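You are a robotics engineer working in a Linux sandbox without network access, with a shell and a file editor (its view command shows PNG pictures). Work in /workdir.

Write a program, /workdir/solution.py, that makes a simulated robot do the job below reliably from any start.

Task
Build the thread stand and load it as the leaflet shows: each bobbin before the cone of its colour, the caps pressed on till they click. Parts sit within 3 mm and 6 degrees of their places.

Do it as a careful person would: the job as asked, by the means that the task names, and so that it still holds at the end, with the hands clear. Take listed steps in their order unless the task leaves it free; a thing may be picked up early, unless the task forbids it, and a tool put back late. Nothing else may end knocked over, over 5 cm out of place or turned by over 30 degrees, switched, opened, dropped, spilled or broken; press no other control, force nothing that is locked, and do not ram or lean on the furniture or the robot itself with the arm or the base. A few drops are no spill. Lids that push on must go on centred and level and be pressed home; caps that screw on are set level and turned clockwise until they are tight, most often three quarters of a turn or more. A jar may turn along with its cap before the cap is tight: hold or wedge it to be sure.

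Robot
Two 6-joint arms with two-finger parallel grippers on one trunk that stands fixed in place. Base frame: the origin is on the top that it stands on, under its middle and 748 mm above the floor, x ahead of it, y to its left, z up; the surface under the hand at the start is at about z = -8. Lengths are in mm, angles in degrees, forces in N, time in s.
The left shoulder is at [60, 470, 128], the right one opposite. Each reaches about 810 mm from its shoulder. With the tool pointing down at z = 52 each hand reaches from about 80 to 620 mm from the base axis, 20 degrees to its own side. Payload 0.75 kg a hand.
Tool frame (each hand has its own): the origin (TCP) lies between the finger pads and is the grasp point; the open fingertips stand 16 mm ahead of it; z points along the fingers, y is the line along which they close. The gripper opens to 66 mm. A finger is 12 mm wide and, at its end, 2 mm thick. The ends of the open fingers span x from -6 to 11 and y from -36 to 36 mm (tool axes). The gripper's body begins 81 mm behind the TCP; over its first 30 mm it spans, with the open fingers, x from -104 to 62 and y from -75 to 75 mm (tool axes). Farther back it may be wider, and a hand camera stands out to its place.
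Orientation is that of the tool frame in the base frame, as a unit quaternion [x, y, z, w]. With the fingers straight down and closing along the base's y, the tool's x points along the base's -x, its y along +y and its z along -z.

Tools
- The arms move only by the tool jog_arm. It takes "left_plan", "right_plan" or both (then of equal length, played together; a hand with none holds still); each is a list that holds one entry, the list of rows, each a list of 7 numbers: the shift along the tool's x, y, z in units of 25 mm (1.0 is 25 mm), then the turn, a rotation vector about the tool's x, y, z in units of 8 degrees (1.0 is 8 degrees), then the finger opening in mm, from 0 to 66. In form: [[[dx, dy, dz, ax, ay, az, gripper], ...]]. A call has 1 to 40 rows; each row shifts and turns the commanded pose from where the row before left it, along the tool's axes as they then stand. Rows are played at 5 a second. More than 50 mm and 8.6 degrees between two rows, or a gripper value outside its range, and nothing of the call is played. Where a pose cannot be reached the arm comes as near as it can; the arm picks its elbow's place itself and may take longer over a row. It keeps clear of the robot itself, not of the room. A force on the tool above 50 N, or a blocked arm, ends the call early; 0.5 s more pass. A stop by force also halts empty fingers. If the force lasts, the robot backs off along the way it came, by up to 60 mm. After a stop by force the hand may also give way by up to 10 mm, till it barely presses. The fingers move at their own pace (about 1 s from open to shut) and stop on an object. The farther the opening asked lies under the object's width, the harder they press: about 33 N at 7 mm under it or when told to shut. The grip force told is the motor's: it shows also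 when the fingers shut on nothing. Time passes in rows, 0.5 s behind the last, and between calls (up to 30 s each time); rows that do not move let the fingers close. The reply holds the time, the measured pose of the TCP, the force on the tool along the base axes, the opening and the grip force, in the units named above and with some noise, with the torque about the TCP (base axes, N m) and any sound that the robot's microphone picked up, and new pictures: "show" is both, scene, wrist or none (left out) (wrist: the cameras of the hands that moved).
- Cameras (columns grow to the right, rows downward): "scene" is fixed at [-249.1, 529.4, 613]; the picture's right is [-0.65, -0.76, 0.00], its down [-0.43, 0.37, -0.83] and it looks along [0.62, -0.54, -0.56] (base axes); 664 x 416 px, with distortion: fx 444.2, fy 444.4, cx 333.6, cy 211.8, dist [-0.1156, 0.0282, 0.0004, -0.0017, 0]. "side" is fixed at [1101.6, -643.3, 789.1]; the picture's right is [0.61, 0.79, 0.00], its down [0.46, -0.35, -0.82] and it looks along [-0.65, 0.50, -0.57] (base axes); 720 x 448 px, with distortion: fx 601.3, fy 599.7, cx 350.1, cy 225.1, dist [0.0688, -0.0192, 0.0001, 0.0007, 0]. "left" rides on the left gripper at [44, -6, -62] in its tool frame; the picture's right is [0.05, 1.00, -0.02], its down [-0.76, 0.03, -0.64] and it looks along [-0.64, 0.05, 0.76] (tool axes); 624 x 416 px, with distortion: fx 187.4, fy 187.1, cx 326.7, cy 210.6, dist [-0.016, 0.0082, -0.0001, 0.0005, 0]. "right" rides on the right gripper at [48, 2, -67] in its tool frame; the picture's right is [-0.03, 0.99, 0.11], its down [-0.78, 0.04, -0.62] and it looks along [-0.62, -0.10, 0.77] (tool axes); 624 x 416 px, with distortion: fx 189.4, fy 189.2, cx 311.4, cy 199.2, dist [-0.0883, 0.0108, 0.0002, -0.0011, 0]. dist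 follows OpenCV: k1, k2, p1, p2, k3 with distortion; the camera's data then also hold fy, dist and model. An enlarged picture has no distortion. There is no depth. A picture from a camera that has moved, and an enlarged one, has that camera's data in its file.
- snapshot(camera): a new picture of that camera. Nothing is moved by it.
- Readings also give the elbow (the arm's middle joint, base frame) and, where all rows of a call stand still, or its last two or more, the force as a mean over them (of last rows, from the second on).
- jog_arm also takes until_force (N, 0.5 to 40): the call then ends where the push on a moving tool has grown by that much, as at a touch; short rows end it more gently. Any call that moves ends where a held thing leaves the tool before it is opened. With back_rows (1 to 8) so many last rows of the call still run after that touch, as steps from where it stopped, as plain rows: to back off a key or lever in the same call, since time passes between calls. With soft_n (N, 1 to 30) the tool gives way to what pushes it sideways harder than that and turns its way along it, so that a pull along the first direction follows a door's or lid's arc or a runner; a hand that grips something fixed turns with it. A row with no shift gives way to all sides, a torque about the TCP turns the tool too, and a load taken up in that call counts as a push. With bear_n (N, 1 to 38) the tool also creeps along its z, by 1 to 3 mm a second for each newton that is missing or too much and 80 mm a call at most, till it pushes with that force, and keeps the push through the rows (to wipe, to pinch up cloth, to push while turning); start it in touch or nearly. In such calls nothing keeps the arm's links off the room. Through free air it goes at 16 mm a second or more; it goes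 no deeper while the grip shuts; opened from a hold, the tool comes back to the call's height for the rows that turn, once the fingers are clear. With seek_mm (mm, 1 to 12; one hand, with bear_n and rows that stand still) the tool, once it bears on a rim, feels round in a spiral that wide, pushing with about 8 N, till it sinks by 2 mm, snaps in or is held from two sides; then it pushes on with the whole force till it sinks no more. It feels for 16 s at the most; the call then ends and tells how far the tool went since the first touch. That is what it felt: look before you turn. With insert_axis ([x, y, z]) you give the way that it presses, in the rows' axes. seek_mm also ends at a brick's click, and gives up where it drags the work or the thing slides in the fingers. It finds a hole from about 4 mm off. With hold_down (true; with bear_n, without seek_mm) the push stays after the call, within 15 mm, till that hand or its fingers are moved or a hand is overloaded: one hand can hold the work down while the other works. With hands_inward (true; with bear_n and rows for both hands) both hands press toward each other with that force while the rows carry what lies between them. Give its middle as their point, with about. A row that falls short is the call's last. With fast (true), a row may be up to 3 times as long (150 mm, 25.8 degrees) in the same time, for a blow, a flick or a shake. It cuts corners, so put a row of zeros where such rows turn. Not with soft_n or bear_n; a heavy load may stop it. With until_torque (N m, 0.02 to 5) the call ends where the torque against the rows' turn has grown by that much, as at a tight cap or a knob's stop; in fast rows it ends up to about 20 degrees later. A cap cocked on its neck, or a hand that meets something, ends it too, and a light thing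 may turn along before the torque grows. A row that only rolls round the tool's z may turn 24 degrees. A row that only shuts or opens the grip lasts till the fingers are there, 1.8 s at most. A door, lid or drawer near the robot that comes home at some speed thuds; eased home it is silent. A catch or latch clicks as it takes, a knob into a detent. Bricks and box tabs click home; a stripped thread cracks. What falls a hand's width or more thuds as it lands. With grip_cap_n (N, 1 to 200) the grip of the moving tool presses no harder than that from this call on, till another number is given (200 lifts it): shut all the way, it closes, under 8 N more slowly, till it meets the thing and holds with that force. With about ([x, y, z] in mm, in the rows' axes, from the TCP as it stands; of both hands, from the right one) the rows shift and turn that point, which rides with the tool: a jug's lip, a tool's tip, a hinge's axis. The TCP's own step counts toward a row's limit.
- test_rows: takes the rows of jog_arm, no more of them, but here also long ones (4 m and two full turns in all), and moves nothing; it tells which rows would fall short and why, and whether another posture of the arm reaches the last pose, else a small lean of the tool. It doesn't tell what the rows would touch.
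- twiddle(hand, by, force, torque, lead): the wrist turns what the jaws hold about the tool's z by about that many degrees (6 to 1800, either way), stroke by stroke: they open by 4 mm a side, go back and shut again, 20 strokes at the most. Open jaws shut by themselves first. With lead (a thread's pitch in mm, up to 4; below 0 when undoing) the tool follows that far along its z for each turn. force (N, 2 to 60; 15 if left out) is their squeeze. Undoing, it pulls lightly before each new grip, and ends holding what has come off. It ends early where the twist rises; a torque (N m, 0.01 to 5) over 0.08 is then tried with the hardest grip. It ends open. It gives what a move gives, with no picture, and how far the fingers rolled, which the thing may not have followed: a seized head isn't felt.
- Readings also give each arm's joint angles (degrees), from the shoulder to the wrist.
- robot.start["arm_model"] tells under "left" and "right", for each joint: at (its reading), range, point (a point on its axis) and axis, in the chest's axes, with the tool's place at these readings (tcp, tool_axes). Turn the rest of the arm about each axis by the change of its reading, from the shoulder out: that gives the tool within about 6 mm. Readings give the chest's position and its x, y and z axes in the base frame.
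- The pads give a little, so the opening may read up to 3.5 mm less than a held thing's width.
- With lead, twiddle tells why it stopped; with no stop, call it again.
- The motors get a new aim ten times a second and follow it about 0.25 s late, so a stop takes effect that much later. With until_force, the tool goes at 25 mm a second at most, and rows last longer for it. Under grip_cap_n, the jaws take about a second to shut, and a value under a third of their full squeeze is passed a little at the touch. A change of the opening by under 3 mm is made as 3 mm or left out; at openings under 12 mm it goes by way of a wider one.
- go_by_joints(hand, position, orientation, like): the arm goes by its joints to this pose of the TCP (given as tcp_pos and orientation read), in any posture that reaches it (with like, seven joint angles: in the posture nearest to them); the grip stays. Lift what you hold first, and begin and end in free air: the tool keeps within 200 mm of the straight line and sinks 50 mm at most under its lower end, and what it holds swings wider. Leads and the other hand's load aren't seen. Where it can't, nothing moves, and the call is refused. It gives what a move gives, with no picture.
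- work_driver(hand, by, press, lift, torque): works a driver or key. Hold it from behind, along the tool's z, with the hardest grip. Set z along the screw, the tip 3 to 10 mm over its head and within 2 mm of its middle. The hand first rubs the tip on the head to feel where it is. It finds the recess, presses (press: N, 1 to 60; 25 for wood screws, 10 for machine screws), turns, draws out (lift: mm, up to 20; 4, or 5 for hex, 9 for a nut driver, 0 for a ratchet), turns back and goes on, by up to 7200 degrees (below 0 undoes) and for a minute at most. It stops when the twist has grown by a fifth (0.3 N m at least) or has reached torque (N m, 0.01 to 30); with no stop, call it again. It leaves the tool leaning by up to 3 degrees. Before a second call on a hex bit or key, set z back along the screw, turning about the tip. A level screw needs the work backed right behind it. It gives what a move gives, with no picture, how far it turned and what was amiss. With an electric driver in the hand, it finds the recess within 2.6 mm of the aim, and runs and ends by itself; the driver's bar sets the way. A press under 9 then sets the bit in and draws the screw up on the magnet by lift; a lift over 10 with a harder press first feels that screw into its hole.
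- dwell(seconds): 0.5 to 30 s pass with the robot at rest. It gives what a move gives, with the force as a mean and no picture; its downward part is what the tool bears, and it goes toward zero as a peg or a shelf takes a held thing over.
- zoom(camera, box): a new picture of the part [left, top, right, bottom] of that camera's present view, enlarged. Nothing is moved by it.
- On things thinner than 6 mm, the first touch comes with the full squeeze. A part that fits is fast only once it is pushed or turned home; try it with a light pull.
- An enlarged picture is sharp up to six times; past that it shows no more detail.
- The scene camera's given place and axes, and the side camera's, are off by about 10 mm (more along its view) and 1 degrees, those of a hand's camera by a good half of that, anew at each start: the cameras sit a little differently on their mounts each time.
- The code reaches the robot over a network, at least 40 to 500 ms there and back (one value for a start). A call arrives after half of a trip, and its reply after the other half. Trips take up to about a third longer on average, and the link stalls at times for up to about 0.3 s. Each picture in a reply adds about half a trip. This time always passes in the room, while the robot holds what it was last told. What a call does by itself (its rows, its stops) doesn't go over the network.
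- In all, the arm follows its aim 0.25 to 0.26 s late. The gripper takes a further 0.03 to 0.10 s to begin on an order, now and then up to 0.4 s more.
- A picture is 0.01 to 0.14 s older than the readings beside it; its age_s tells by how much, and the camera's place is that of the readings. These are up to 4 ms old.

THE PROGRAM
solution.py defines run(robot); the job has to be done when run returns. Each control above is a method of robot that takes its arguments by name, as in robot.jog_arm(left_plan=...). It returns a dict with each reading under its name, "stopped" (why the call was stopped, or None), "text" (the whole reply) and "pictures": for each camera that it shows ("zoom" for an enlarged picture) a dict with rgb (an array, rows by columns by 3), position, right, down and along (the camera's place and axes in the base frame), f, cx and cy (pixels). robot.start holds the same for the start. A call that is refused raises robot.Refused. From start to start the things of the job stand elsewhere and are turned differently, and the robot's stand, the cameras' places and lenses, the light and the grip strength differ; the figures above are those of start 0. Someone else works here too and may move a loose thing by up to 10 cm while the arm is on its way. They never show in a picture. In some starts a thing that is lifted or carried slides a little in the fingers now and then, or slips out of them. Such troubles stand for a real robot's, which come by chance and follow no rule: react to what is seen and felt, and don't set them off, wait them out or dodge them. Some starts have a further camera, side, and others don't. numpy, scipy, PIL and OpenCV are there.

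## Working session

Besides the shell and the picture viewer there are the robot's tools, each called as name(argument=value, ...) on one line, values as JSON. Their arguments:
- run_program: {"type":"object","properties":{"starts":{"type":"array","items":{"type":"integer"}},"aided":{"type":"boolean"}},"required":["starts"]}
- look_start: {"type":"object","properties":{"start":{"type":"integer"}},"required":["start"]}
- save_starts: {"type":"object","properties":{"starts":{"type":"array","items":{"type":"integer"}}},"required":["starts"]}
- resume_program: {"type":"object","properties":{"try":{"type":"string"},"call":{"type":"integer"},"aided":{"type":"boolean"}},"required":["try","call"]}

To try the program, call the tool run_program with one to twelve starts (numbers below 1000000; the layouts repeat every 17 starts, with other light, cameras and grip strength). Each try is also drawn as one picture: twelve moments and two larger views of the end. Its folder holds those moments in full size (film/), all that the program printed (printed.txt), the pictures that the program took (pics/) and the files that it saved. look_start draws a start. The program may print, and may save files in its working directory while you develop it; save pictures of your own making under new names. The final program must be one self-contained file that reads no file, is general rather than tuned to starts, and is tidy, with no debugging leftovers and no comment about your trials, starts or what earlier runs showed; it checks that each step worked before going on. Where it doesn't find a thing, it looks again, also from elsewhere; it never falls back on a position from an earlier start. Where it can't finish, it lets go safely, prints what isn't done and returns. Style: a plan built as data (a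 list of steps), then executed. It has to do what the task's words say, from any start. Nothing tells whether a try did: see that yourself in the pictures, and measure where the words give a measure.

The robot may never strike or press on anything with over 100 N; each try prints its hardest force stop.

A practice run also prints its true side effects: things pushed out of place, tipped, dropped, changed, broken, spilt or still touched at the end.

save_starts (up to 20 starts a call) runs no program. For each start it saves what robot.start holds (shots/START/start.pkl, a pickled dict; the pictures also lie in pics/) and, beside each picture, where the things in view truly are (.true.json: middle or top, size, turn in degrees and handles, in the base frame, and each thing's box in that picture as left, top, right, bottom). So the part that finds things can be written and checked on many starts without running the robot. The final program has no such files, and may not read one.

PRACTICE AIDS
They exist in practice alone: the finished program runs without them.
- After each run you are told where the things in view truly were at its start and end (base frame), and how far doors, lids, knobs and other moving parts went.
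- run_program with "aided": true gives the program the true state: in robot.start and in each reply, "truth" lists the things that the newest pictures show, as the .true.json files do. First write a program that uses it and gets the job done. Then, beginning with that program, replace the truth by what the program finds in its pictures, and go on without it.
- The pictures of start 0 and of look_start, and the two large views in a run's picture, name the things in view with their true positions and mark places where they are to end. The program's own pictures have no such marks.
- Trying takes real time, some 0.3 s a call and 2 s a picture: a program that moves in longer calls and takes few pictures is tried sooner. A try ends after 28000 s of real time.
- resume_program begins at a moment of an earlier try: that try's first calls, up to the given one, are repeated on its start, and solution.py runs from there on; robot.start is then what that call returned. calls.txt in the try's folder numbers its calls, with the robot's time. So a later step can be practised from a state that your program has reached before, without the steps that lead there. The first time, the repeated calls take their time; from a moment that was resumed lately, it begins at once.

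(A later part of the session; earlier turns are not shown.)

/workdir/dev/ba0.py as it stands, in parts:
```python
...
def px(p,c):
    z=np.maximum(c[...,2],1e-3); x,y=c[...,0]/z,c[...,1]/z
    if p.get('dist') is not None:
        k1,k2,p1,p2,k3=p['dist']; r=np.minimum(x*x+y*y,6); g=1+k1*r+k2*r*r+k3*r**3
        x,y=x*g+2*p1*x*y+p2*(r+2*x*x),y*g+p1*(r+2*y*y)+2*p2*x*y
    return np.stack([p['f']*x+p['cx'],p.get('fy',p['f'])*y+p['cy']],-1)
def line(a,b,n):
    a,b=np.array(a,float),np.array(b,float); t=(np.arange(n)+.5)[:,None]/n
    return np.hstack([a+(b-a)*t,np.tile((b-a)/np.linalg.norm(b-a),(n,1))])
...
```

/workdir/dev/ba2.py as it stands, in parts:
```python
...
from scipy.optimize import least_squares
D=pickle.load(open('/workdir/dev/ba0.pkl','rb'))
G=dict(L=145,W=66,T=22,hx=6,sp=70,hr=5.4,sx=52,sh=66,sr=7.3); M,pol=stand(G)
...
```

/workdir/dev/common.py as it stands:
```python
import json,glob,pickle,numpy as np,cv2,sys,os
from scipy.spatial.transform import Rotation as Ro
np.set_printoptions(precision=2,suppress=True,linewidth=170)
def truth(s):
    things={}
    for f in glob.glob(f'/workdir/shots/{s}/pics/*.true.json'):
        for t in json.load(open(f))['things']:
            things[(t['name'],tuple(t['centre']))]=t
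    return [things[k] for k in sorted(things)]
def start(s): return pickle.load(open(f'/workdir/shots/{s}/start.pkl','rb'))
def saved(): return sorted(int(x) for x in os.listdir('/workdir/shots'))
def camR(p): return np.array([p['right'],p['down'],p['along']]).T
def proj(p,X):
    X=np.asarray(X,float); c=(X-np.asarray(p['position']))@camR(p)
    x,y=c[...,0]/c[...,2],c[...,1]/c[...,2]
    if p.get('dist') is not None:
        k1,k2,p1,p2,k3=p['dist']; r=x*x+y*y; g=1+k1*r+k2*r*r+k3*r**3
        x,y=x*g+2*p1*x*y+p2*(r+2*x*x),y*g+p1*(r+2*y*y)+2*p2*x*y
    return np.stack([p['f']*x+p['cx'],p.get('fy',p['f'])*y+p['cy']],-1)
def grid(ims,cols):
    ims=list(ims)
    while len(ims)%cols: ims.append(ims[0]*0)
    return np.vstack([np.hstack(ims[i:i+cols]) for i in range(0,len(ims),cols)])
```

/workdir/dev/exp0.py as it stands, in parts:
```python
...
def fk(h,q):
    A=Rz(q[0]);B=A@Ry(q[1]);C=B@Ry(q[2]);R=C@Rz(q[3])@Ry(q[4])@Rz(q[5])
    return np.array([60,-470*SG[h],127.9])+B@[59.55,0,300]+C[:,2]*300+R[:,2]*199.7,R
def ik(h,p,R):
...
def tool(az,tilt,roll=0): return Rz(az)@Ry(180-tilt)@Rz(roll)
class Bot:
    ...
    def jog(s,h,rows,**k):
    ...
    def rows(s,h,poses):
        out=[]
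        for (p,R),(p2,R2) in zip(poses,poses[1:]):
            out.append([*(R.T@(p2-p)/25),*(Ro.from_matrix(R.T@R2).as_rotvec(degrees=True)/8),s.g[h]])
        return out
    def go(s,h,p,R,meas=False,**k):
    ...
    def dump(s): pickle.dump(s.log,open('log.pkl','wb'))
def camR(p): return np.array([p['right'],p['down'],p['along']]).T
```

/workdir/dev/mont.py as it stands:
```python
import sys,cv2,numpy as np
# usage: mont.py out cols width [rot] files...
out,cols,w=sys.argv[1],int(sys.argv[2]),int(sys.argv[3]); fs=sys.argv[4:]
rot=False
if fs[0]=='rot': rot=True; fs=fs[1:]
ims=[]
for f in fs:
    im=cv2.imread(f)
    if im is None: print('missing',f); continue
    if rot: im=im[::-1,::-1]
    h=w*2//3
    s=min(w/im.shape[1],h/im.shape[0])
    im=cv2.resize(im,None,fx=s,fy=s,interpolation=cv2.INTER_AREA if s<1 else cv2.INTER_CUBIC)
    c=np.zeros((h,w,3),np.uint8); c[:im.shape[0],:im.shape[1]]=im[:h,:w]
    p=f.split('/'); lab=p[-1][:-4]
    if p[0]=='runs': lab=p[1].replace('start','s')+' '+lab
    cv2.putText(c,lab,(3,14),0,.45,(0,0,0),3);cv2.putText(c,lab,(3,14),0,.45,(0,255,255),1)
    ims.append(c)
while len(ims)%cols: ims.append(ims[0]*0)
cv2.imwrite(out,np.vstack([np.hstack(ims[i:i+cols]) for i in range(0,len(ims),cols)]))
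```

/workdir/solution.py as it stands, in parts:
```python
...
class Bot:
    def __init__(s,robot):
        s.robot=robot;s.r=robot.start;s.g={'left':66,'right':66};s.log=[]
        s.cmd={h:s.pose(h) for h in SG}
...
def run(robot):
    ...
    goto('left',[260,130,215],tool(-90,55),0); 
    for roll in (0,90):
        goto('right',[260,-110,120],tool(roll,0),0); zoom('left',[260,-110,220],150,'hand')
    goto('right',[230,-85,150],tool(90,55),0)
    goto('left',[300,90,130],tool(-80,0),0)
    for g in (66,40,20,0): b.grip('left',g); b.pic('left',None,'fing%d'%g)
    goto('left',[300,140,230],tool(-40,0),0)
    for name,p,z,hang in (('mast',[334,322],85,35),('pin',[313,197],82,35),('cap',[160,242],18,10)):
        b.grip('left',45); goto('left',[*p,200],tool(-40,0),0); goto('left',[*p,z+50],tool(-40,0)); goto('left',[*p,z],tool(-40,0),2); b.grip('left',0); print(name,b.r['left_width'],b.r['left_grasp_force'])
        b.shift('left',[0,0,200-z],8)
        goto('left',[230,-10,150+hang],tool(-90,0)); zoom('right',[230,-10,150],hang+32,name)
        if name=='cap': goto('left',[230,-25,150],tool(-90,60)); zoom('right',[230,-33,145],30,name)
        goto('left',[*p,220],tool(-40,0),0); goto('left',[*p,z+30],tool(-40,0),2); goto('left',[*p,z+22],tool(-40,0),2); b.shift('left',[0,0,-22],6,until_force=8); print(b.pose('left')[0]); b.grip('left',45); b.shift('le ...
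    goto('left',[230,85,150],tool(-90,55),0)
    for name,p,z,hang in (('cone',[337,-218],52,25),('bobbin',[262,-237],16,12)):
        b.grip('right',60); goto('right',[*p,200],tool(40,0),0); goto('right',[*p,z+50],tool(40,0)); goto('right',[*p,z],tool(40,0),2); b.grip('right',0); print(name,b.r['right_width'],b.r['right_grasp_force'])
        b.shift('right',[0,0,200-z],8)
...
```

```bash
cd /workdir && grep -v "None \['stops so far: 1, the hardest at 56 N'\]" runs/007_start0/printed.txt | cut -c1-330; awk 'NR%2==1 || NR>41' runs/007_start0/o.txt; python3 dev/mont.py view/a.png 3 624 rot runs/007_start0/pics/*zoom.png
```

```text
mast 14.4 33.1
   !! stopped in row 5 (left hand): the force on the tool changed by as much as was asked; the commanded pose now lies on the row's line, as far along as the tool got ["stopped in row 5 (left hand): the force on the tool changed by as much as was asked; the commanded pose now lies on the row's line, as far along as the tool got"
[330.3 324.2  97.4]
pin 8.6 33.1
   !! stopped in row 5 (left hand): the force on the tool changed by as much as was asked; the commanded pose now lies on the row's line, as far along as the tool got ["stopped in row 5 (left hand): the force on the tool changed by as much as was asked; the commanded pose now lies on the row's line, as far along as the tool got"
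[310.7 200.6  95.6]
cap 21.8 33.3
[158.3 249.1  17.3]
cone 30.2 32.7
   !! stopped in row 7 (right hand): the held thing left the tool; the commanded pose is now the measured one ['stopped in row 7 (right hand): the held thing left the tool; the commanded pose is now the measured one']
   !! stopped in row 4 (right hand): the force on the tool passed its limit at 56 N (the readings are from after the stop); the commanded pose is now the measured one ['stops so far: 1, the hardest at 56 N', 'stopped in row 4 (right hand): the force on the tool passed its limit at 56 N (the readings are from after the stop); the
bobbin 0.0 19.9
   !! stopped in row 6 (right hand): the force on the tool changed by as much as was asked; the commanded pose now lies on the row's line, as far along as the tool got ['stops so far: 1, the hardest at 56 N', "stopped in row 6 (right hand): the force on the tool changed by as much as was asked; the commanded pose now lies on the
0.00 [-0.38 -2.27 -5.3   1.18  4.75  0.47] [1.3, -0.6, 1.5]
0.30 [ 0.03 -2.07 -5.18  1.07  4.64  0.92] [-0.5, 0.1, 1.4]
0.60 [ 0.46 -1.87 -5.22  0.86  4.7   1.63] [-0.4, 1.3, 0.3]
0.90 [ 0.55 -1.66 -5.14  1.86  4.91  1.  ] [-0.1, 0.3, 1.5]
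1.20 [ 0.89 -1.31 -5.12  1.84  5.28  1.6 ] [-2.3, 4.9, -1.9]
1.50 [ 1.29 -0.92 -5.58  1.9   5.75  1.98] [-2.5, 3.6, -1.6]
1.80 [ 1.62 -0.67 -6.03  2.07  6.16  2.52] [-1.8, 1.5, -0.3]
2.00 [ 1.83 -0.55 -5.86  2.12  6.    2.91] [-3.1, 4.5, -1.7]
1.70 [ 1.69 -0.55 -5.91  2.28  5.95  2.7 ] [-0.6, 0.4, 1.2]
1.40 [ 1.45 -0.53 -5.99  2.22  5.74  2.28] [0.2, -0.3, 1.0]
1.10 [ 1.07 -0.5  -5.86  2.05  5.61  1.7 ] [2.3, -4.1, 1.0]
0.80 [ 0.83 -0.47 -5.92  1.94  5.64  1.34] [1.6, -3.4, 0.7]
0.50 [ 0.61 -0.6  -5.25  1.48  4.9   1.17] [3.0, -5.6, 0.5]
0.20 [ 0.15 -0.85 -4.95  1.54  4.58  0.57] [2.3, -5.6, 0.6]
-0.10 [ 0.09 -1.23 -4.49  0.71  4.15  0.75] [2.6, -6.0, 1.7]
-0.40 [-0.32 -1.35 -4.54  0.7   4.29  0.25] [2.9, -5.2, 0.6]
-0.70 [-0.49 -1.72 -4.11  0.26  3.74  0.04] [2.4, -5.2, 1.4]
-1.00 [-0.98 -2.05 -3.74  0.45  3.59 -0.8 ] [2.7, -6.1, 1.1]
-1.30 [-1.23 -2.41 -3.21 -0.22  2.96 -0.71] [2.8, -4.7, 0.8]
-1.60 [-1.6  -2.66 -3.19 -0.22  3.01 -1.35] [2.4, -5.5, 0.4]
-1.90 [-1.96 -3.   -2.79 -0.57  2.69 -1.77] [2.8, -5.8, 0.8]
0.00 [ 0.05 -2.61 -3.62  0.5   3.77  0.54] [-1.7, 4.4, -2.3]
2.00 [ 2.24 -0.67 -5.52  2.27  5.79  2.98] [-2.0, 4.2, -1.8]
0.00 [-0.01 -0.81 -4.67  1.21  4.31  0.7 ] [2.7, -5.1, 0.8]
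-2.00 [-1.82 -3.18 -2.21 -1.06  2.15 -0.98] [2.1, -5.4, 0.9]
1.00 [ 1.03 -1.61 -4.49  1.57  4.66  1.94] [-1.9, 4.2, -2.1]
-1.00 [-1.14 -2.09 -3.44  0.07  3.13 -0.38] [2.2, -6.9, 1.0]
1.50 [ 1.58 -1.32 -4.89  1.84  5.27  2.38] [-2.2, 4.9, -1.5]
-1.50 [-1.65 -2.6  -3.03 -0.28  2.66 -0.88] [2.4, -4.3, 1.0]
0.00 [-0.03 -2.4  -4.03  0.38  4.23  0.89] [-1.8, 3.9, -0.2]
```

View /workdir/view/a.png

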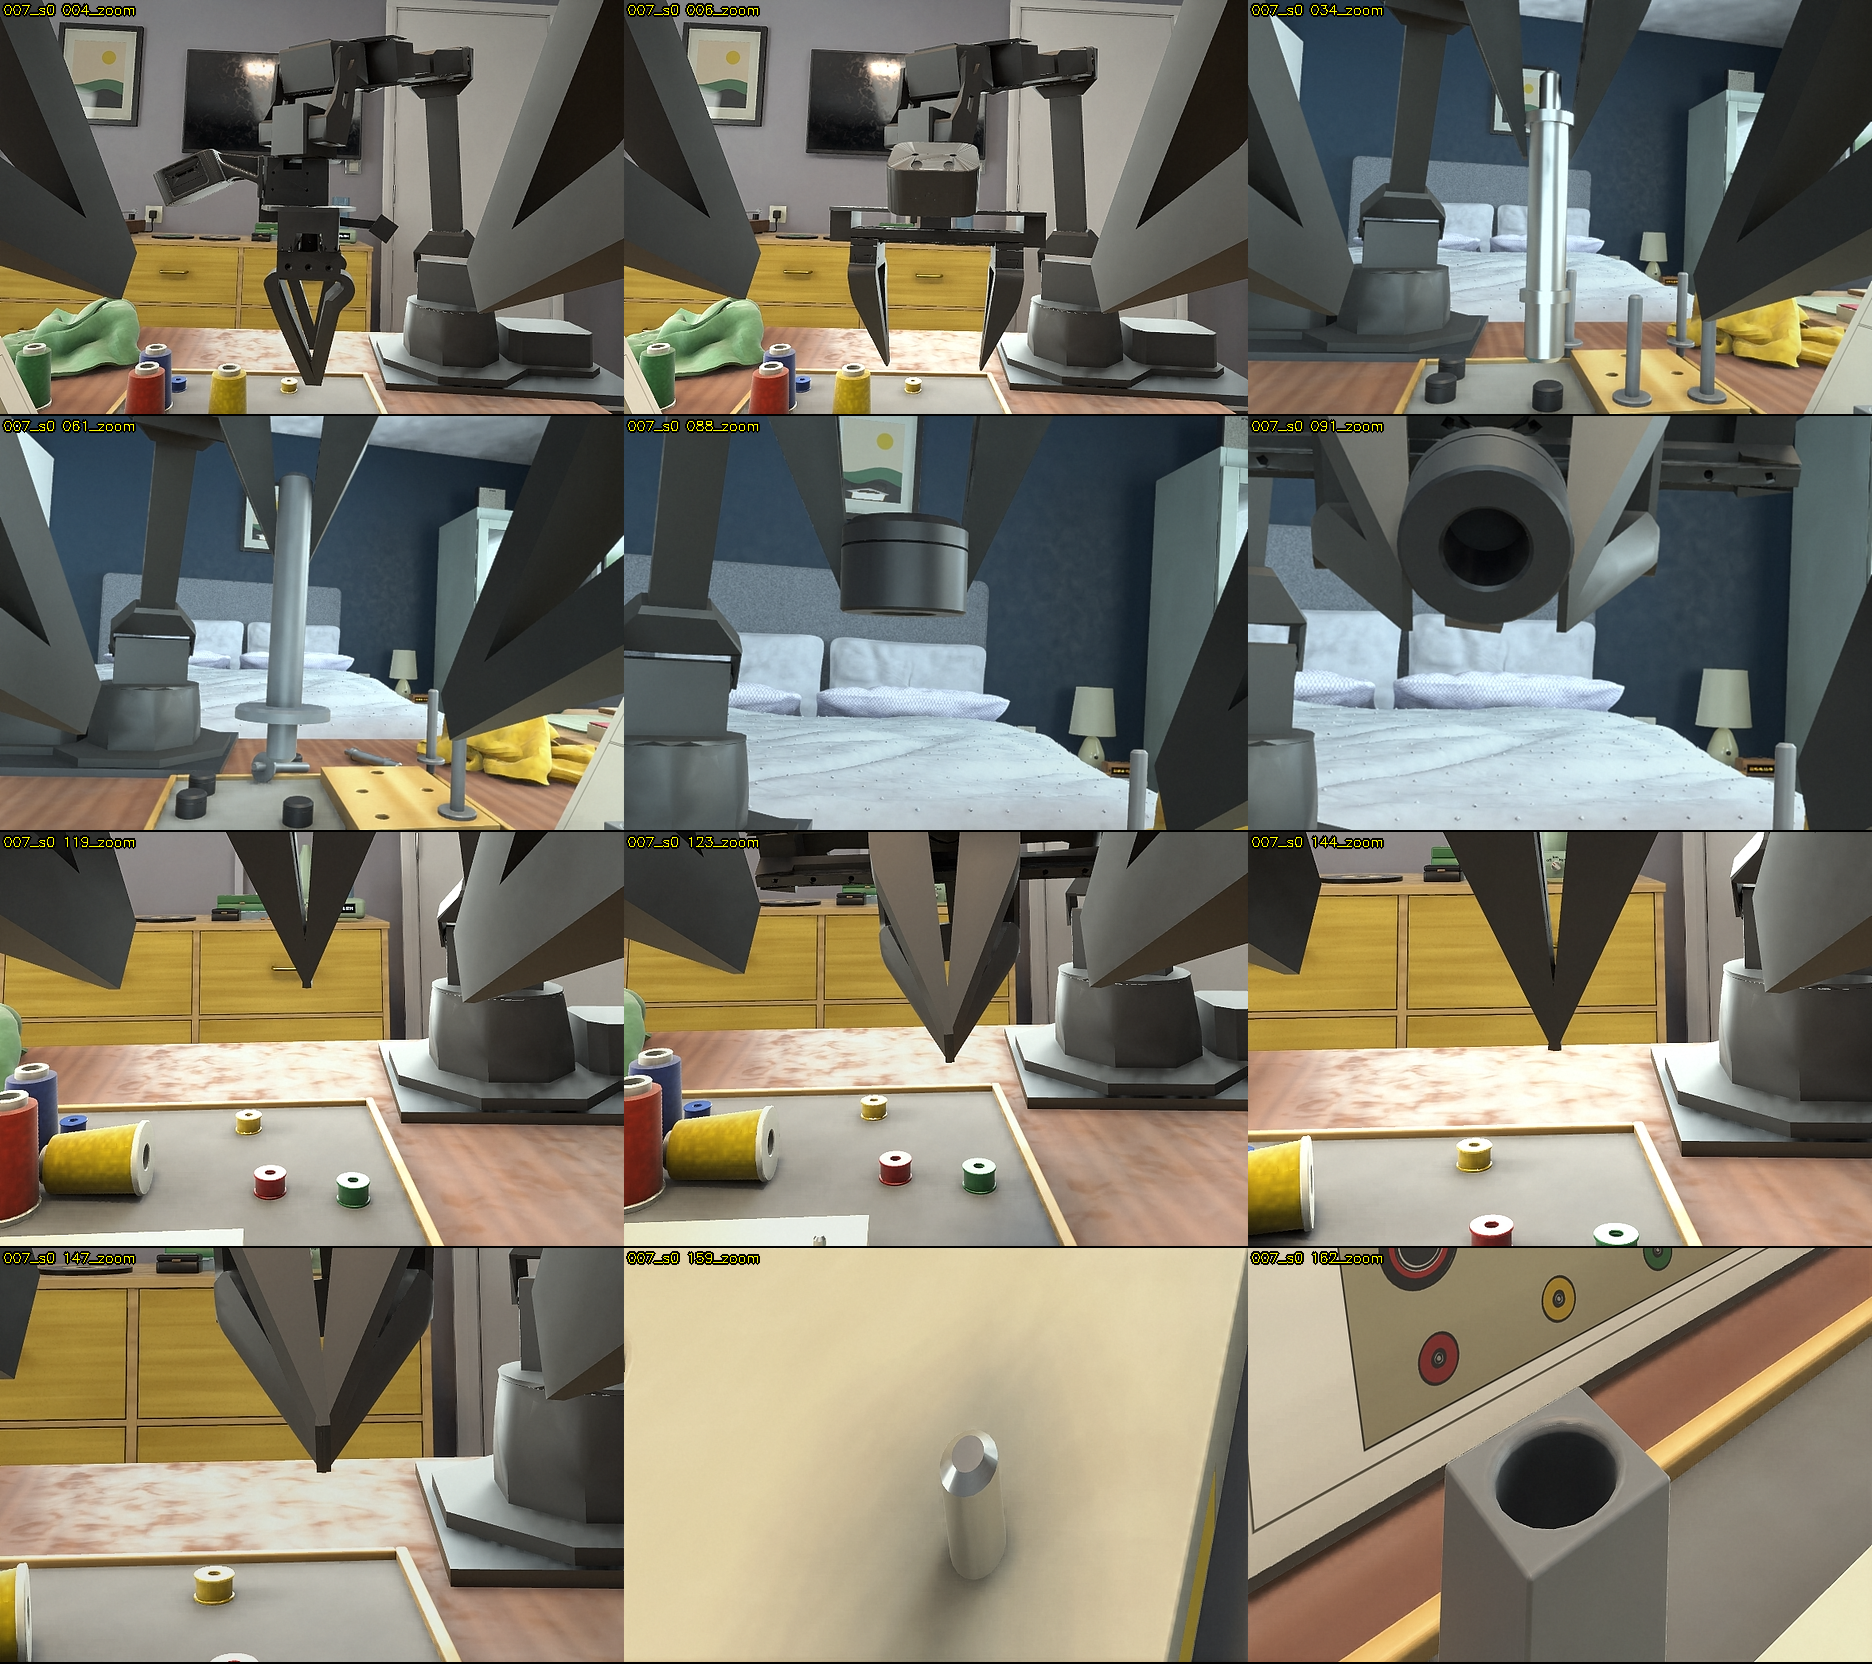

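```bash
cd /workdir
python3 - <<'EOF'
import sys; sys.path.insert(0,'/workdir/dev')
from common import *
L=pickle.load(open('/workdir/runs/007_start0/log.pkl','rb'))
ims=[]
for e in L:
    if e['kind']=='pic' and e['tag'] in('fing66','fing20'):
        im=cv2.resize(e['pic']['rgb'][130:,100:580],None,fx=3,fy=3,interpolation=cv2.INTER_CUBIC); im=(255*(im/255.)**.55).astype(np.uint8)
        for x in range(100,580,40): cv2.putText(im,str(x),((x-100)*3+3,12),0,.4,(255,0,0)); cv2.line(im,((x-100)*3+1,0),((x-100)*3+1,10),(255,0,0))
        for y in range(140,416,20): cv2.putText(im,str(y),(12,(y-130)*3+5),0,.4,(255,0,0)); cv2.line(im,(0,(y-130)*3+1),(10,(y-130)*3+1),(255,0,0))
        ims.append(im); print(e['r']['left_width'])
cv2.imwrite('/workdir/view/a.png',np.vstack(ims)[...,::-1])
EOF
```

```text
66.0
20.0
```

View /workdir/view/a.png

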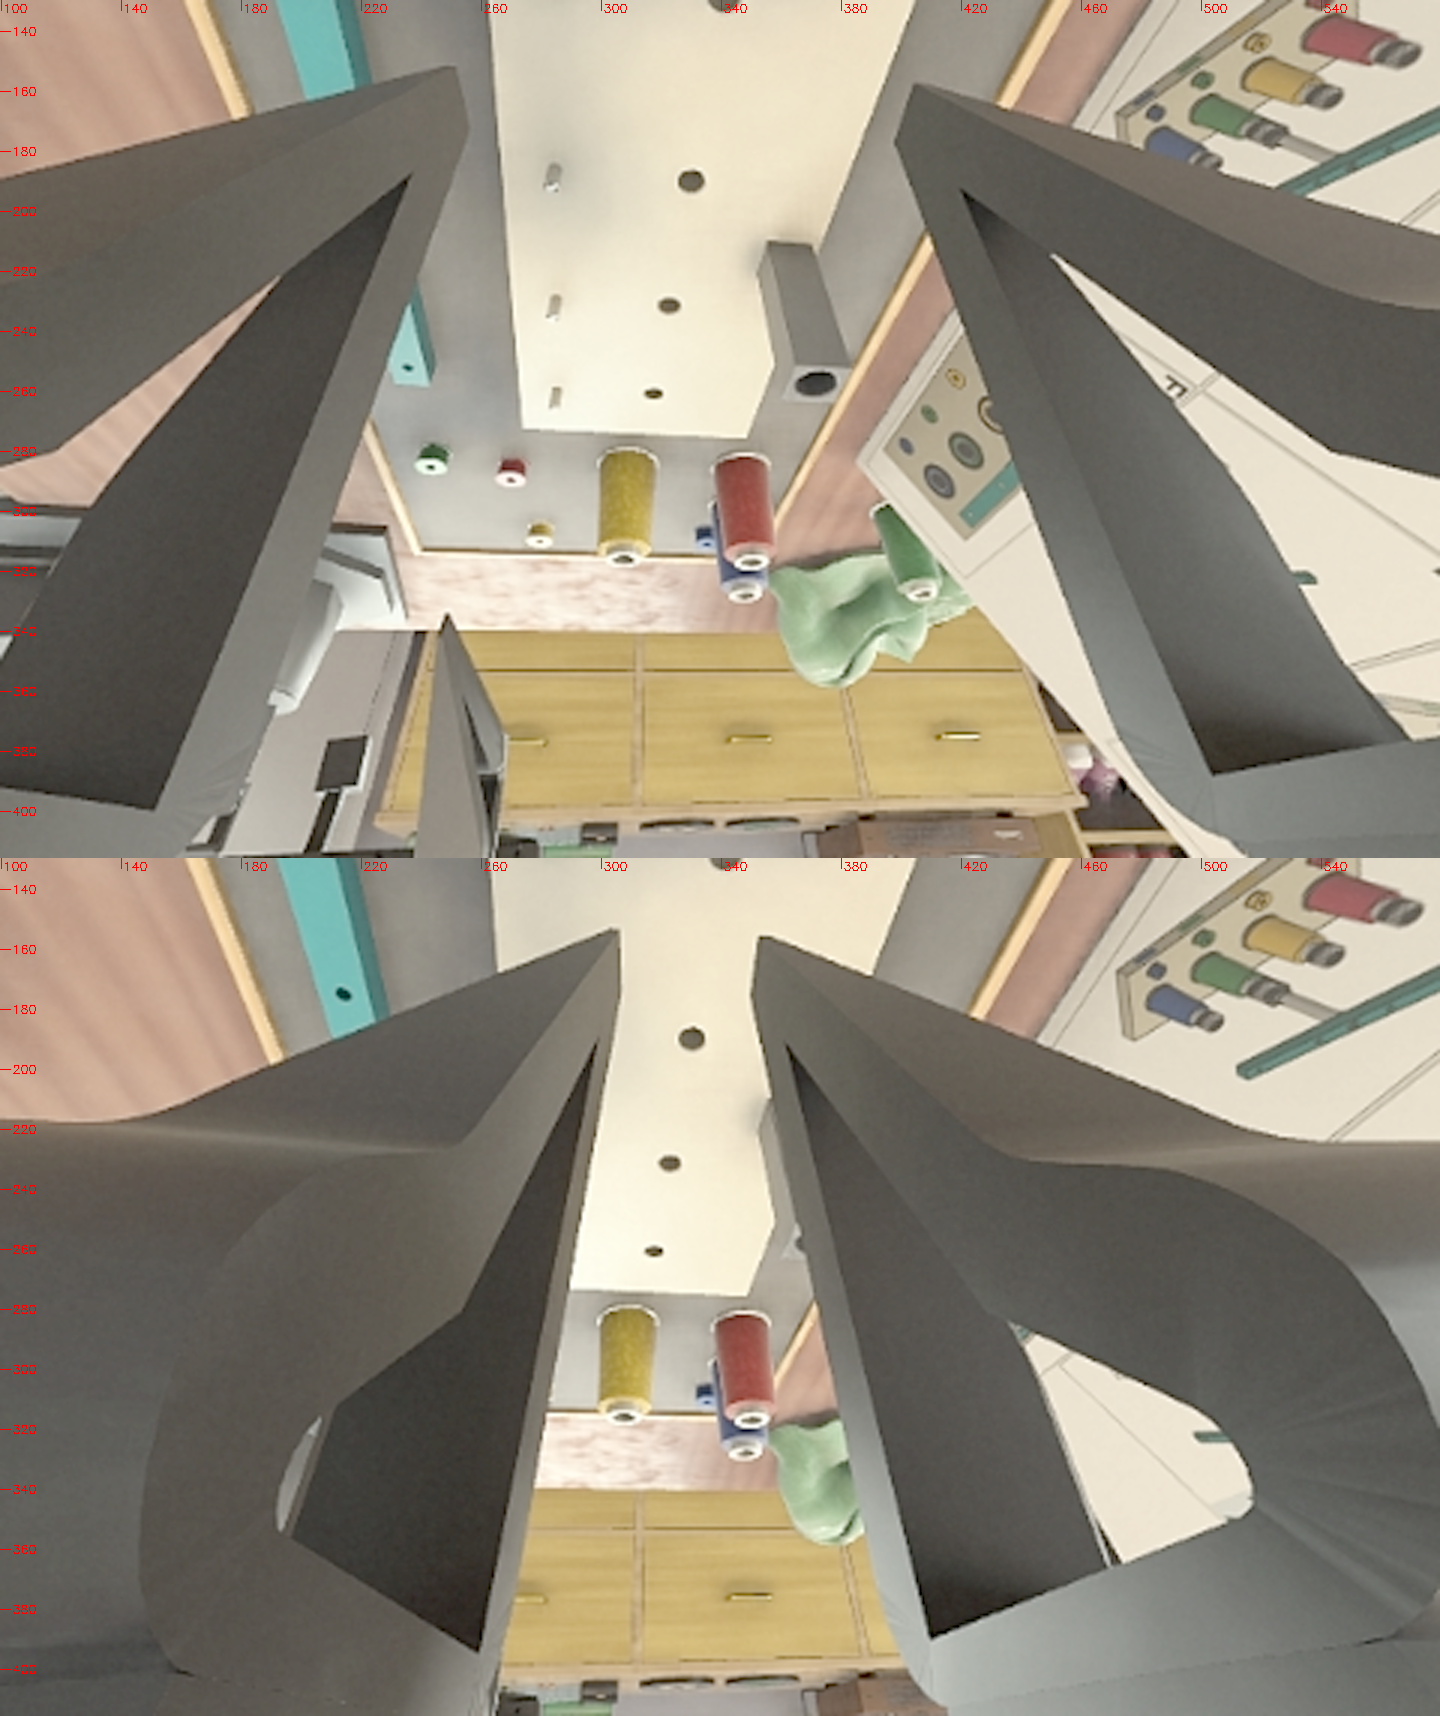

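```bash
cd /workdir/dev && cat > fing0.py <<'EOF'
from ba0 import *
from scipy.optimize import least_squares
L=pickle.load(open('/workdir/runs/007_start0/log.pkl','rb'))
st=L[0]['r']
def mount(st,h):
    P=st['pictures'][h]; R=np.array(st['chest axes']).T@np.array(st['arm_model'][h]['tool_axes']).T
    return R.T@(P['position']-st[h+'_tcp_pos']),R.T@camR(P)
mp,mR=mount(st,'left'); P=st['pictures']['left']; print(mp,Ro.from_matrix(Ro.from_quat(st['left_orientation']).as_matrix().T@np.array(st['arm_model']['left']['tool_axes']).T).as_rotvec(degrees=True))
pts=dict(A=[(455,68),(916,85),(619,931),(760,937)],A2=[(446,66),(924,84),(611,929),(769,936)],B=[(469,128),(895,143),(621,992),(751,997)],C=[(412,174),(961,190),(601,1038),(786,1043)],
D=[(155,809),(1213,774),(479,1651),(931,1640)],E=[(57,450),(1333,450),(461,1311),(990,1311)],F=[None,None,(165,1115),(1255,1132)],G=[None,(1340,290),(462,1143),(1000,1148)],H=[(240,740),(1110,715),(510,1600),(885,1590)])
V={}
for k,v in pts.items():
    def res(X):
        o=[]
        for u,(sg,w,oy) in zip(v,[(-1,66,0),(1,66,0),(-1,20,858),(1,20,858)]):
            if u: o+=list(px(P,(np.array([X[0],sg*(w/2+X[1]),X[2]])-mp)@mR)-[(u[0]-1)/3+100,(u[1]-oy-1)/3+130])
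        return o
    s=least_squares(res,[0,0,0]); print(k,s.x,np.abs(s.fun).max().round(1)); V[k]=s.x
EOF
python3 fing0.py
```

```text
[ 43.59  -6.73 -61.46] [ 0.01  0.01 -0.07]
A [ 6.94  2.41 23.23] 6.9
A2 [ 7.18  3.74 23.27] 6.9
B [-3.93  2.36 23.58] 6.4
C [0.69 3.79 2.62] 7.1
D [-19.57   9.38 -55.4 ] 9.0
E [  9.52   8.56 -42.23] 12.7
F [ 11.45  37.03 -26.14] 1.9
G [ 17.16   8.74 -34.17] 6.8
H [-29.41   9.7  -50.42] 9.4
```

```bash
cd /workdir/dev && cat >> fing0.py <<'EOF'
def res(v):
    o=[]; X=v[6:].reshape(-1,3); D=dict(zip(pts,X))
    for X,p in zip(X,pts.values()):
        for u,(sg,w,oy) in zip(p,[(-1,66,0),(1,66,0),(-1,20,858),(1,20,858)]):
            if u: o+=list(px(P,(np.array([X[0],sg*(w/2+X[1]),X[2]])-mp-v[:3])@(rv(v[3:6])@mR))-[(u[0]-1)/3+100,(u[1]-oy-1)/3+130])
    return np.r_[o,v[4]*10,(D['A'][0]+D['B'][0])*10,(D['A'][2]+D['B'][2]-32)*10]
s=least_squares(res,np.r_[np.zeros(6),np.array(list(V.values())).ravel()],loss='soft_l1'); print(s.x[:6],np.median(abs(s.fun))); print(dict(zip(pts,s.x[6:].reshape(-1,3).round(2).tolist())))
EOF
python3 fing0.py | tail -2
```

```text
[-5.31  1.38  0.37 -0.72 -0.   -0.01] 0.21541796525190193
{'A': [4.94, 0.18, 15.84], 'A2': [5.15, 1.37, 15.87], 'B': [-4.94, 0.13, 16.16], 'C': [-1.11, 1.64, -2.34], 'D': [-20.99, 7.35, -55.39], 'E': [6.52, 6.37, -43.18], 'F': [15.75, 23.04, -36.36], 'G': [14.47, 6.51, -36.74], 'H': [-29.88, 7.54, -50.78]}
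```

```bash
cd /workdir
cat dev/exp0.py - > solution.py <<'EOF'
def run(robot):
    b=Bot(robot); h='left'
    b.go('right',np.array([300,-380,230.]),tool(0,0))
    b.go(h,np.array([330,-30,150.]),tool(-60,30)); q0=ik(h,*b.cmd[h])
    def aim(qs,tag):
        b.jog(h,b.rows(h,[b.cmd[h]]+[fk(h,q0+q) for q in qs])); b.log[-1]['tag']=tag; b.log[-1]['d']=qs[-1]
    for j in (0,1,2,4):
        for d in list(np.arange(0,1.3,.1))+list(np.arange(1.3,-1.3,-.1)): aim([d*np.eye(6)[j]],'j%d'%j)
    rng=np.random.default_rng(0); A=np.array([.5,1.1,1.3,.8,.7,.9])
    for i in range(12):
        d=rng.normal(0,1,6); aim([d],'jump')
        aim([d+A*(-1)**(k//(1+i%2))*(1-k/20) for k in range(21)],'dither%d'%(i%2))
    for i in range(6):
        aim([np.ones(6)*-3],'back'); aim([np.ones(6)*t for t in np.linspace(-3,0,12)],'ramp')
    for i in range(3): robot.dwell(seconds=2); aim([np.zeros(6)],'wait')
    b.log.append(dict(q0=q0)); b.dump()
EOF
```

```text
(no output)
```

run_program(starts=[3], aided=true)

```text
start 3: the program crashed; ended at 231 s after 183 calls; force stops 0; side effects: none; picture: runs/008_start3/film.png
truly, at the start (base frame, mm): thread stand base middle [373.0, -4.0, 46.0], turned -89.0 degrees; spool pin middle [217.0, 334.0, 51.0], turned 123.0 degrees; red thread cone middle [452.0, -207.0, 36.0], turned -89.0 degrees; red bobbin middle [363.0, -338.0, 10.0], turned -173.0 degrees; spool pin middle [527.0, 276.0, 9.0], turned 86.0 degrees; yellow thread cone middle [375.0, -209.0, 36.0], turned -89.0 degrees; yellow bobbin middle [313.0, -394.0, 4.0], turned 163.0 degrees; spool pin middle [383.0, 201.0, 53.0], turned 17.0 degrees; green thread cone middle [320.0, -247.0, 36.0], turned 49.0 degrees; green bobbin middle [559.0, -266.0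, 4.0], turned 33.0 degrees; spool pin middle [445.0, 202.0, 53.0], turned 179.0 degrees; blue thread cone middle [421.0, -333.0, 36.0], turned -109.0 degrees; blue bobbin middle [488.0, -389.0, 4.0], turned -8.0 degrees; mast rod middle [412.0, 323.0, 54.0], turned -173.0 degrees; thread guide bar middle [253.0, -6.0, 11.0], turned -89.0 degrees; spool cap middle [264.0, 321.0, 13.0], turned 161.0 degrees
truly, at the end (base frame, mm): thread stand base middle [373.0, -4.0, 46.0], turned -89.0 degrees; spool pin middle [217.0, 334.0, 51.0], turned 123.0 degrees; red thread cone middle [452.0, -207.0, 36.0], turned -89.0 degrees; red bobbin middle [363.0, -338.0, 10.0], turned -173.0 degrees; spool pin middle [527.0, 276.0, 9.0], turned 86.0 degrees; yellow thread cone middle [375.0, -209.0, 36.0], turned -89.0 degrees; yellow bobbin middle [313.0, -394.0, 4.0], turned 163.0 degrees; spool pin middle [383.0, 201.0, 53.0], turned 17.0 degrees; green thread cone middle [320.0, -247.0, 36.0], turned 49.0 degrees; green bobbin middle [559.0, -266.0, 4.0], turned 33.0 degrees; spool pin middle [445.0, 202.0, 53.0], turned 179.0 degrees; blue thread cone middle [421.0, -333.0, 36.0], turned -109.0 degrees; blue bobbin middle [488.0, -389.0, 4.0], turned -8.0 degrees; mast rod middle [412.0, 323.0, 54.0], turned -173.0 degrees; thread guide bar middle [253.0, -6.0, 11.0], turned -89.0 degrees; spool cap middle [264.0, 321.0, 13.0], turned 161.0 degrees
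Traceback (most recent call last):
  File "solution.py", line 79, in run
    aim([np.ones(6)*-3],'back'); aim([np.ones(6)*t for t in np.linspace(-3,0,12)],'ramp')
    ~~~^^^^^^^^^^^^^^^^^^^^^^^^
  File "solution.py", line 71, in aim
    b.jog(h,b.rows(h,[b.cmd[h]]+[fk(h,q0+q) for q in qs])); b.log[-1]['tag']=tag; b.log[-1]['d']=qs[-1]
    ~~~~~^^^^^^^^^^^^^^^^^^^^^^^^^^^^^^^^^^^^^^^^^^^^^^^^^
  File "solution.py", line 31, in jog
    s.r=s.robot.jog_arm(**{h+'_plan':[[[float(x) for x in r] for r in rows[i:i+40]]]},**k)
        ~~~~~~~~~~~~~~~^^^^^^^^^^^^^^^^^^^^^^^^^^^^^^^^^^^^^^^^^^^^^^^^^^^^^^^^^^^^^^^^^^^
Refused: row 1 steps farther than a row can; nothing moved
```

```bash
cd /workdir/dev && cat > fr.py <<'EOF'
from ba0 import *
L=pickle.load(open(sorted(glob.glob('/workdir/runs/*start3/log.pkl'))[-1],'rb')); q0=L[-1]['q0']; h='left'
L=[e for e in L if 'tag' in e]
for e in L:
    r=e['r']; e['p']=np.array(r['left_tcp_pos']); e['q']=ik(h,e['p'],Ro.from_quat(r['left_orientation']).as_matrix())-q0
for j in (0,1,2,4):
    E=[e for e in L if e['tag']=='j%d'%j]
    ax=(fk(h,q0+np.eye(6)[j]*.1)[0]-fk(h,q0)[0])*10
    print(j,' '.join('%.2f'%((e['p']-E[0]['p'])@ax/(ax@ax)+E[0]['q'][j]) for e in E))
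for t in('dither0','dither1','ramp','wait'):
    for e in L:
        if e['tag']==t: print(t,e['q']-e['d'],e['p']-e['cmd'][0],e['r']['left_contact_force'])
EOF
python3 fr.py
```

```text
Traceback (most recent call last):
  File "/workdir/dev/fr.py", line 2, in <module>
    L=pickle.load(open(sorted(glob.glob('/workdir/runs/*start3/log.pkl'))[-1],'rb')); q0=L[-1]['q0']; h='left'
                       ~~~~~~~~~~~~~~~~~~~~~~~~~~~~~~~~~~~~~~~~~~~~~~~~~~^^^^
IndexError: list index out of range
```

```bash
cd /workdir && sed -i "s/aim(\[np.ones(6)\*-3\],'back')/aim([np.zeros(6),-np.ones(6),-2*np.ones(6)],'back')/; s/linspace(-3,0,12)/linspace(-2,0,12)/" solution.py && sed -i 's/^def run(robot):/def run(robot):\n    try: run2(robot)\n    finally: Bot.me.dump()\ndef run2(robot):/; s/s.robot=robot;/s.robot=robot;Bot.me=s;/' solution.py
```

```text
(no output)
```

run_program(starts=[3], aided=true)

```text
start 3: the program ran to its end; ended at 270 s after 200 calls; force stops 0; side effects: none; picture: runs/009_start3/film.png
truly, at the start (base frame, mm): thread stand base middle [373.0, -4.0, 46.0], turned -89.0 degrees; spool pin middle [217.0, 334.0, 51.0], turned 123.0 degrees; red thread cone middle [452.0, -207.0, 36.0], turned -89.0 degrees; red bobbin middle [363.0, -338.0, 10.0], turned -173.0 degrees; spool pin middle [527.0, 276.0, 9.0], turned 86.0 degrees; yellow thread cone middle [375.0, -209.0, 36.0], turned -89.0 degrees; yellow bobbin middle [313.0, -394.0, 4.0], turned 163.0 degrees; spool pin middle [383.0, 201.0, 53.0], turned 17.0 degrees; green thread cone middle [320.0, -247.0, 36.0], turned 49.0 degrees; green bobbin middle [559.0, -266.0, 4.0], turned 33.0 degrees; spool pin middle [445.0, 202.0, 53.0], turned 179.0 degrees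; blue thread cone middle [421.0, -333.0, 36.0], turned -109.0 degrees; blue bobbin middle [488.0, -389.0, 4.0], turned -8.0 degrees; mast rod middle [412.0, 323.0, 54.0], turned -173.0 degrees; thread guide bar middle [253.0, -6.0, 11.0], turned -89.0 degrees; spool cap middle [264.0, 321.0, 13.0], turned 161.0 degrees
truly, at the end (base frame, mm): thread stand base middle [373.0, -4.0, 46.0], turned -89.0 degrees; spool pin middle [217.0, 334.0, 51.0], turned 123.0 degrees; red thread cone middle [452.0, -207.0, 36.0], turned -89.0 degrees; red bobbin middle [363.0, -338.0, 10.0], turned -173.0 degrees; spool pin middle [527.0, 276.0, 9.0], turned 86.0 degrees; yellow thread cone middle [375.0, -209.0, 36.0], turned -89.0 degrees; yellow bobbin middle [313.0, -394.0, 4.0], turned 163.0 degrees; spool pin middle [383.0, 201.0, 53.0], turned 17.0 degrees; green thread cone middle [320.0, -247.0, 36.0], turned 49.0 degrees; green bobbin middle [559.0, -266.0, 4.0], turned 33.0 degrees; spool pin middle [445.0, 202.0, 53.0], turned 179.0 degrees; blue thread cone middle [421.0, -333.0, 36.0], turned -109.0 degrees; blue bobbin middle [488.0, -389.0, 4.0], turned -8.0 degrees; mast rod middle [412.0, 323.0, 54.0], turned -173.0 degrees; thread guide bar middle [253.0, -6.0, 11.0], turned -89.0 degrees; spool cap middle [264.0, 321.0, 13.0], turned 161.0 degrees
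```

```bash
cd /workdir/dev && python3 fr.py
```

```text
0 0.34 0.32 0.39 0.39 0.38 0.42 0.66 0.70 0.91 0.90 0.93 1.09 1.21 1.31 1.32 1.32 1.22 1.12 1.12 1.03 0.90 0.73 0.55 0.50 0.44 0.33 0.24 0.14 0.13 -0.05 -0.17 -0.23 -0.31 -0.31 -0.47 -0.66 -0.74 -0.76 -0.95
1 0.06 0.08 0.08 0.09 0.21 0.27 0.57 0.57 0.56 0.74 0.79 0.83 0.83 1.03 1.03 1.05 1.06 1.06 1.06 1.04 1.02 1.02 1.04 1.06 1.06 1.09 0.98 0.95 0.95 0.95 0.95 0.96 0.69 0.69 0.69 0.72 0.47 0.46 0.23
2 -0.26 -0.21 -0.10 0.01 0.08 0.10 0.37 0.38 0.43 0.72 0.75 0.75 0.75 1.21 1.10 1.13 0.93 0.80 0.80 0.62 0.61 0.58 0.58 0.40 0.40 0.05 0.03 -0.01 -0.10 -0.12 -0.24 -0.46 -0.46 -0.57 -0.70 -0.81 -0.88 -1.06 -1.15
4 0.51 0.59 0.82 1.20 1.20 1.20 1.45 1.46 2.11 2.11 2.11 2.08 2.08 2.08 2.08 2.15 2.15 2.20 2.20 1.82 1.81 1.81 1.81 1.81 1.30 1.28 1.28 1.28 1.28 0.84 0.84 0.84 0.84 0.43 0.43 0.43 0.42 0.42 0.19
dither0 [-0.13  0.49 -0.2   0.4  -0.08 -0.21] [ 0.36 -1.2  -3.35] [1.2, -3.3, 1.1]
dither0 [-0.16  0.9  -0.27  0.89  0.19 -0.79] [ 1.09 -0.56 -7.39] [0.9, -2.4, -0.9]
dither0 [-0.11  0.98 -0.23  0.34  0.58 -0.31] [-0.43  0.27 -9.19] [1.4, -2.9, -0.4]
dither0 [-0.18  0.37  0.    0.34  0.37 -0.32] [-1.23  0.45 -4.33] [-1.6, 2.8, -1.9]
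dither0 [ 0.05  0.41 -0.28  0.47  0.48 -0.28] [ 1.34  1.07 -3.  ] [1.2, -0.8, 0.0]
dither0 [-0.04  0.84 -0.22  0.48  0.31 -0.21] [ 0.89  0.23 -7.21] [1.7, -4.6, 0.5]
dither1 [-0.09  0.66  0.01  0.5   0.02 -0.16] [ 0.43  0.15 -6.67] [2.0, -1.4, 0.4]
dither1 [-0.02  0.73 -0.19  0.29  0.13 -0.05] [ 0.74 -0.19 -6.2 ] [3.1, -3.6, 0.3]
dither1 [ 0.03  0.52 -0.25  0.52  0.54 -0.24] [ 1.31  1.15 -4.34] [0.6, 0.5, -0.3]
dither1 [-0.02  0.33 -0.16  0.27  0.42 -0.09] [ 0.21  0.77 -2.83] [0.0, -0.3, -0.7]
dither1 [-0.08  0.35 -0.11  0.76  0.58 -0.63] [ 0.56  1.64 -3.64] [-0.5, 0.7, 0.4]
dither1 [-0.08  0.71 -0.14  0.35  0.31 -0.08] [-0.05  0.38 -6.61] [0.6, -0.5, 0.2]
ramp [-0.17 -0.38 -0.62  0.45  0.22 -0.37] [ 0.3  -1.69  7.7 ] [-0.2, -1.3, 1.1]
ramp [-0.08 -0.52  0.05  0.12 -0.2  -0.14] [-0.4  -0.39  5.1 ] [-0.5, 0.0, 0.9]
ramp [-0.18 -0.46 -0.2   0.22 -0.08 -0.18] [-0.7  -1.29  6.1 ] [-0.2, -0.4, 1.8]
ramp [ 0.01 -0.28 -0.54  0.23  0.39 -0.15] [ 1.   -0.39  5.8 ] [-1.0, 1.4, 0.7]
ramp [-0.15 -0.5  -0.24  0.52 -0.14 -0.39] [ 0.4  -1.09  6.9 ] [-0.2, -0.4, 0.3]
ramp [-0.23 -0.42 -0.28  0.67 -0.   -0.69] [-0.   -1.09  6.2 ] [-0.2, 0.4, 2.0]
wait [-0.19 -0.43 -0.24  0.59 -0.05 -0.46] [ 0.1  -0.99  6.1 ] [0.1, -0.4, 1.1]
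wait [-0.19 -0.43 -0.24  0.59 -0.05 -0.46] [ 0.1  -0.99  6.1 ] [0.0, 0.4, 1.5]
wait [-0.19 -0.43 -0.24  0.59 -0.05 -0.46] [ 0.1  -0.99  6.1 ] [0.8, -0.6, 1.7]
```

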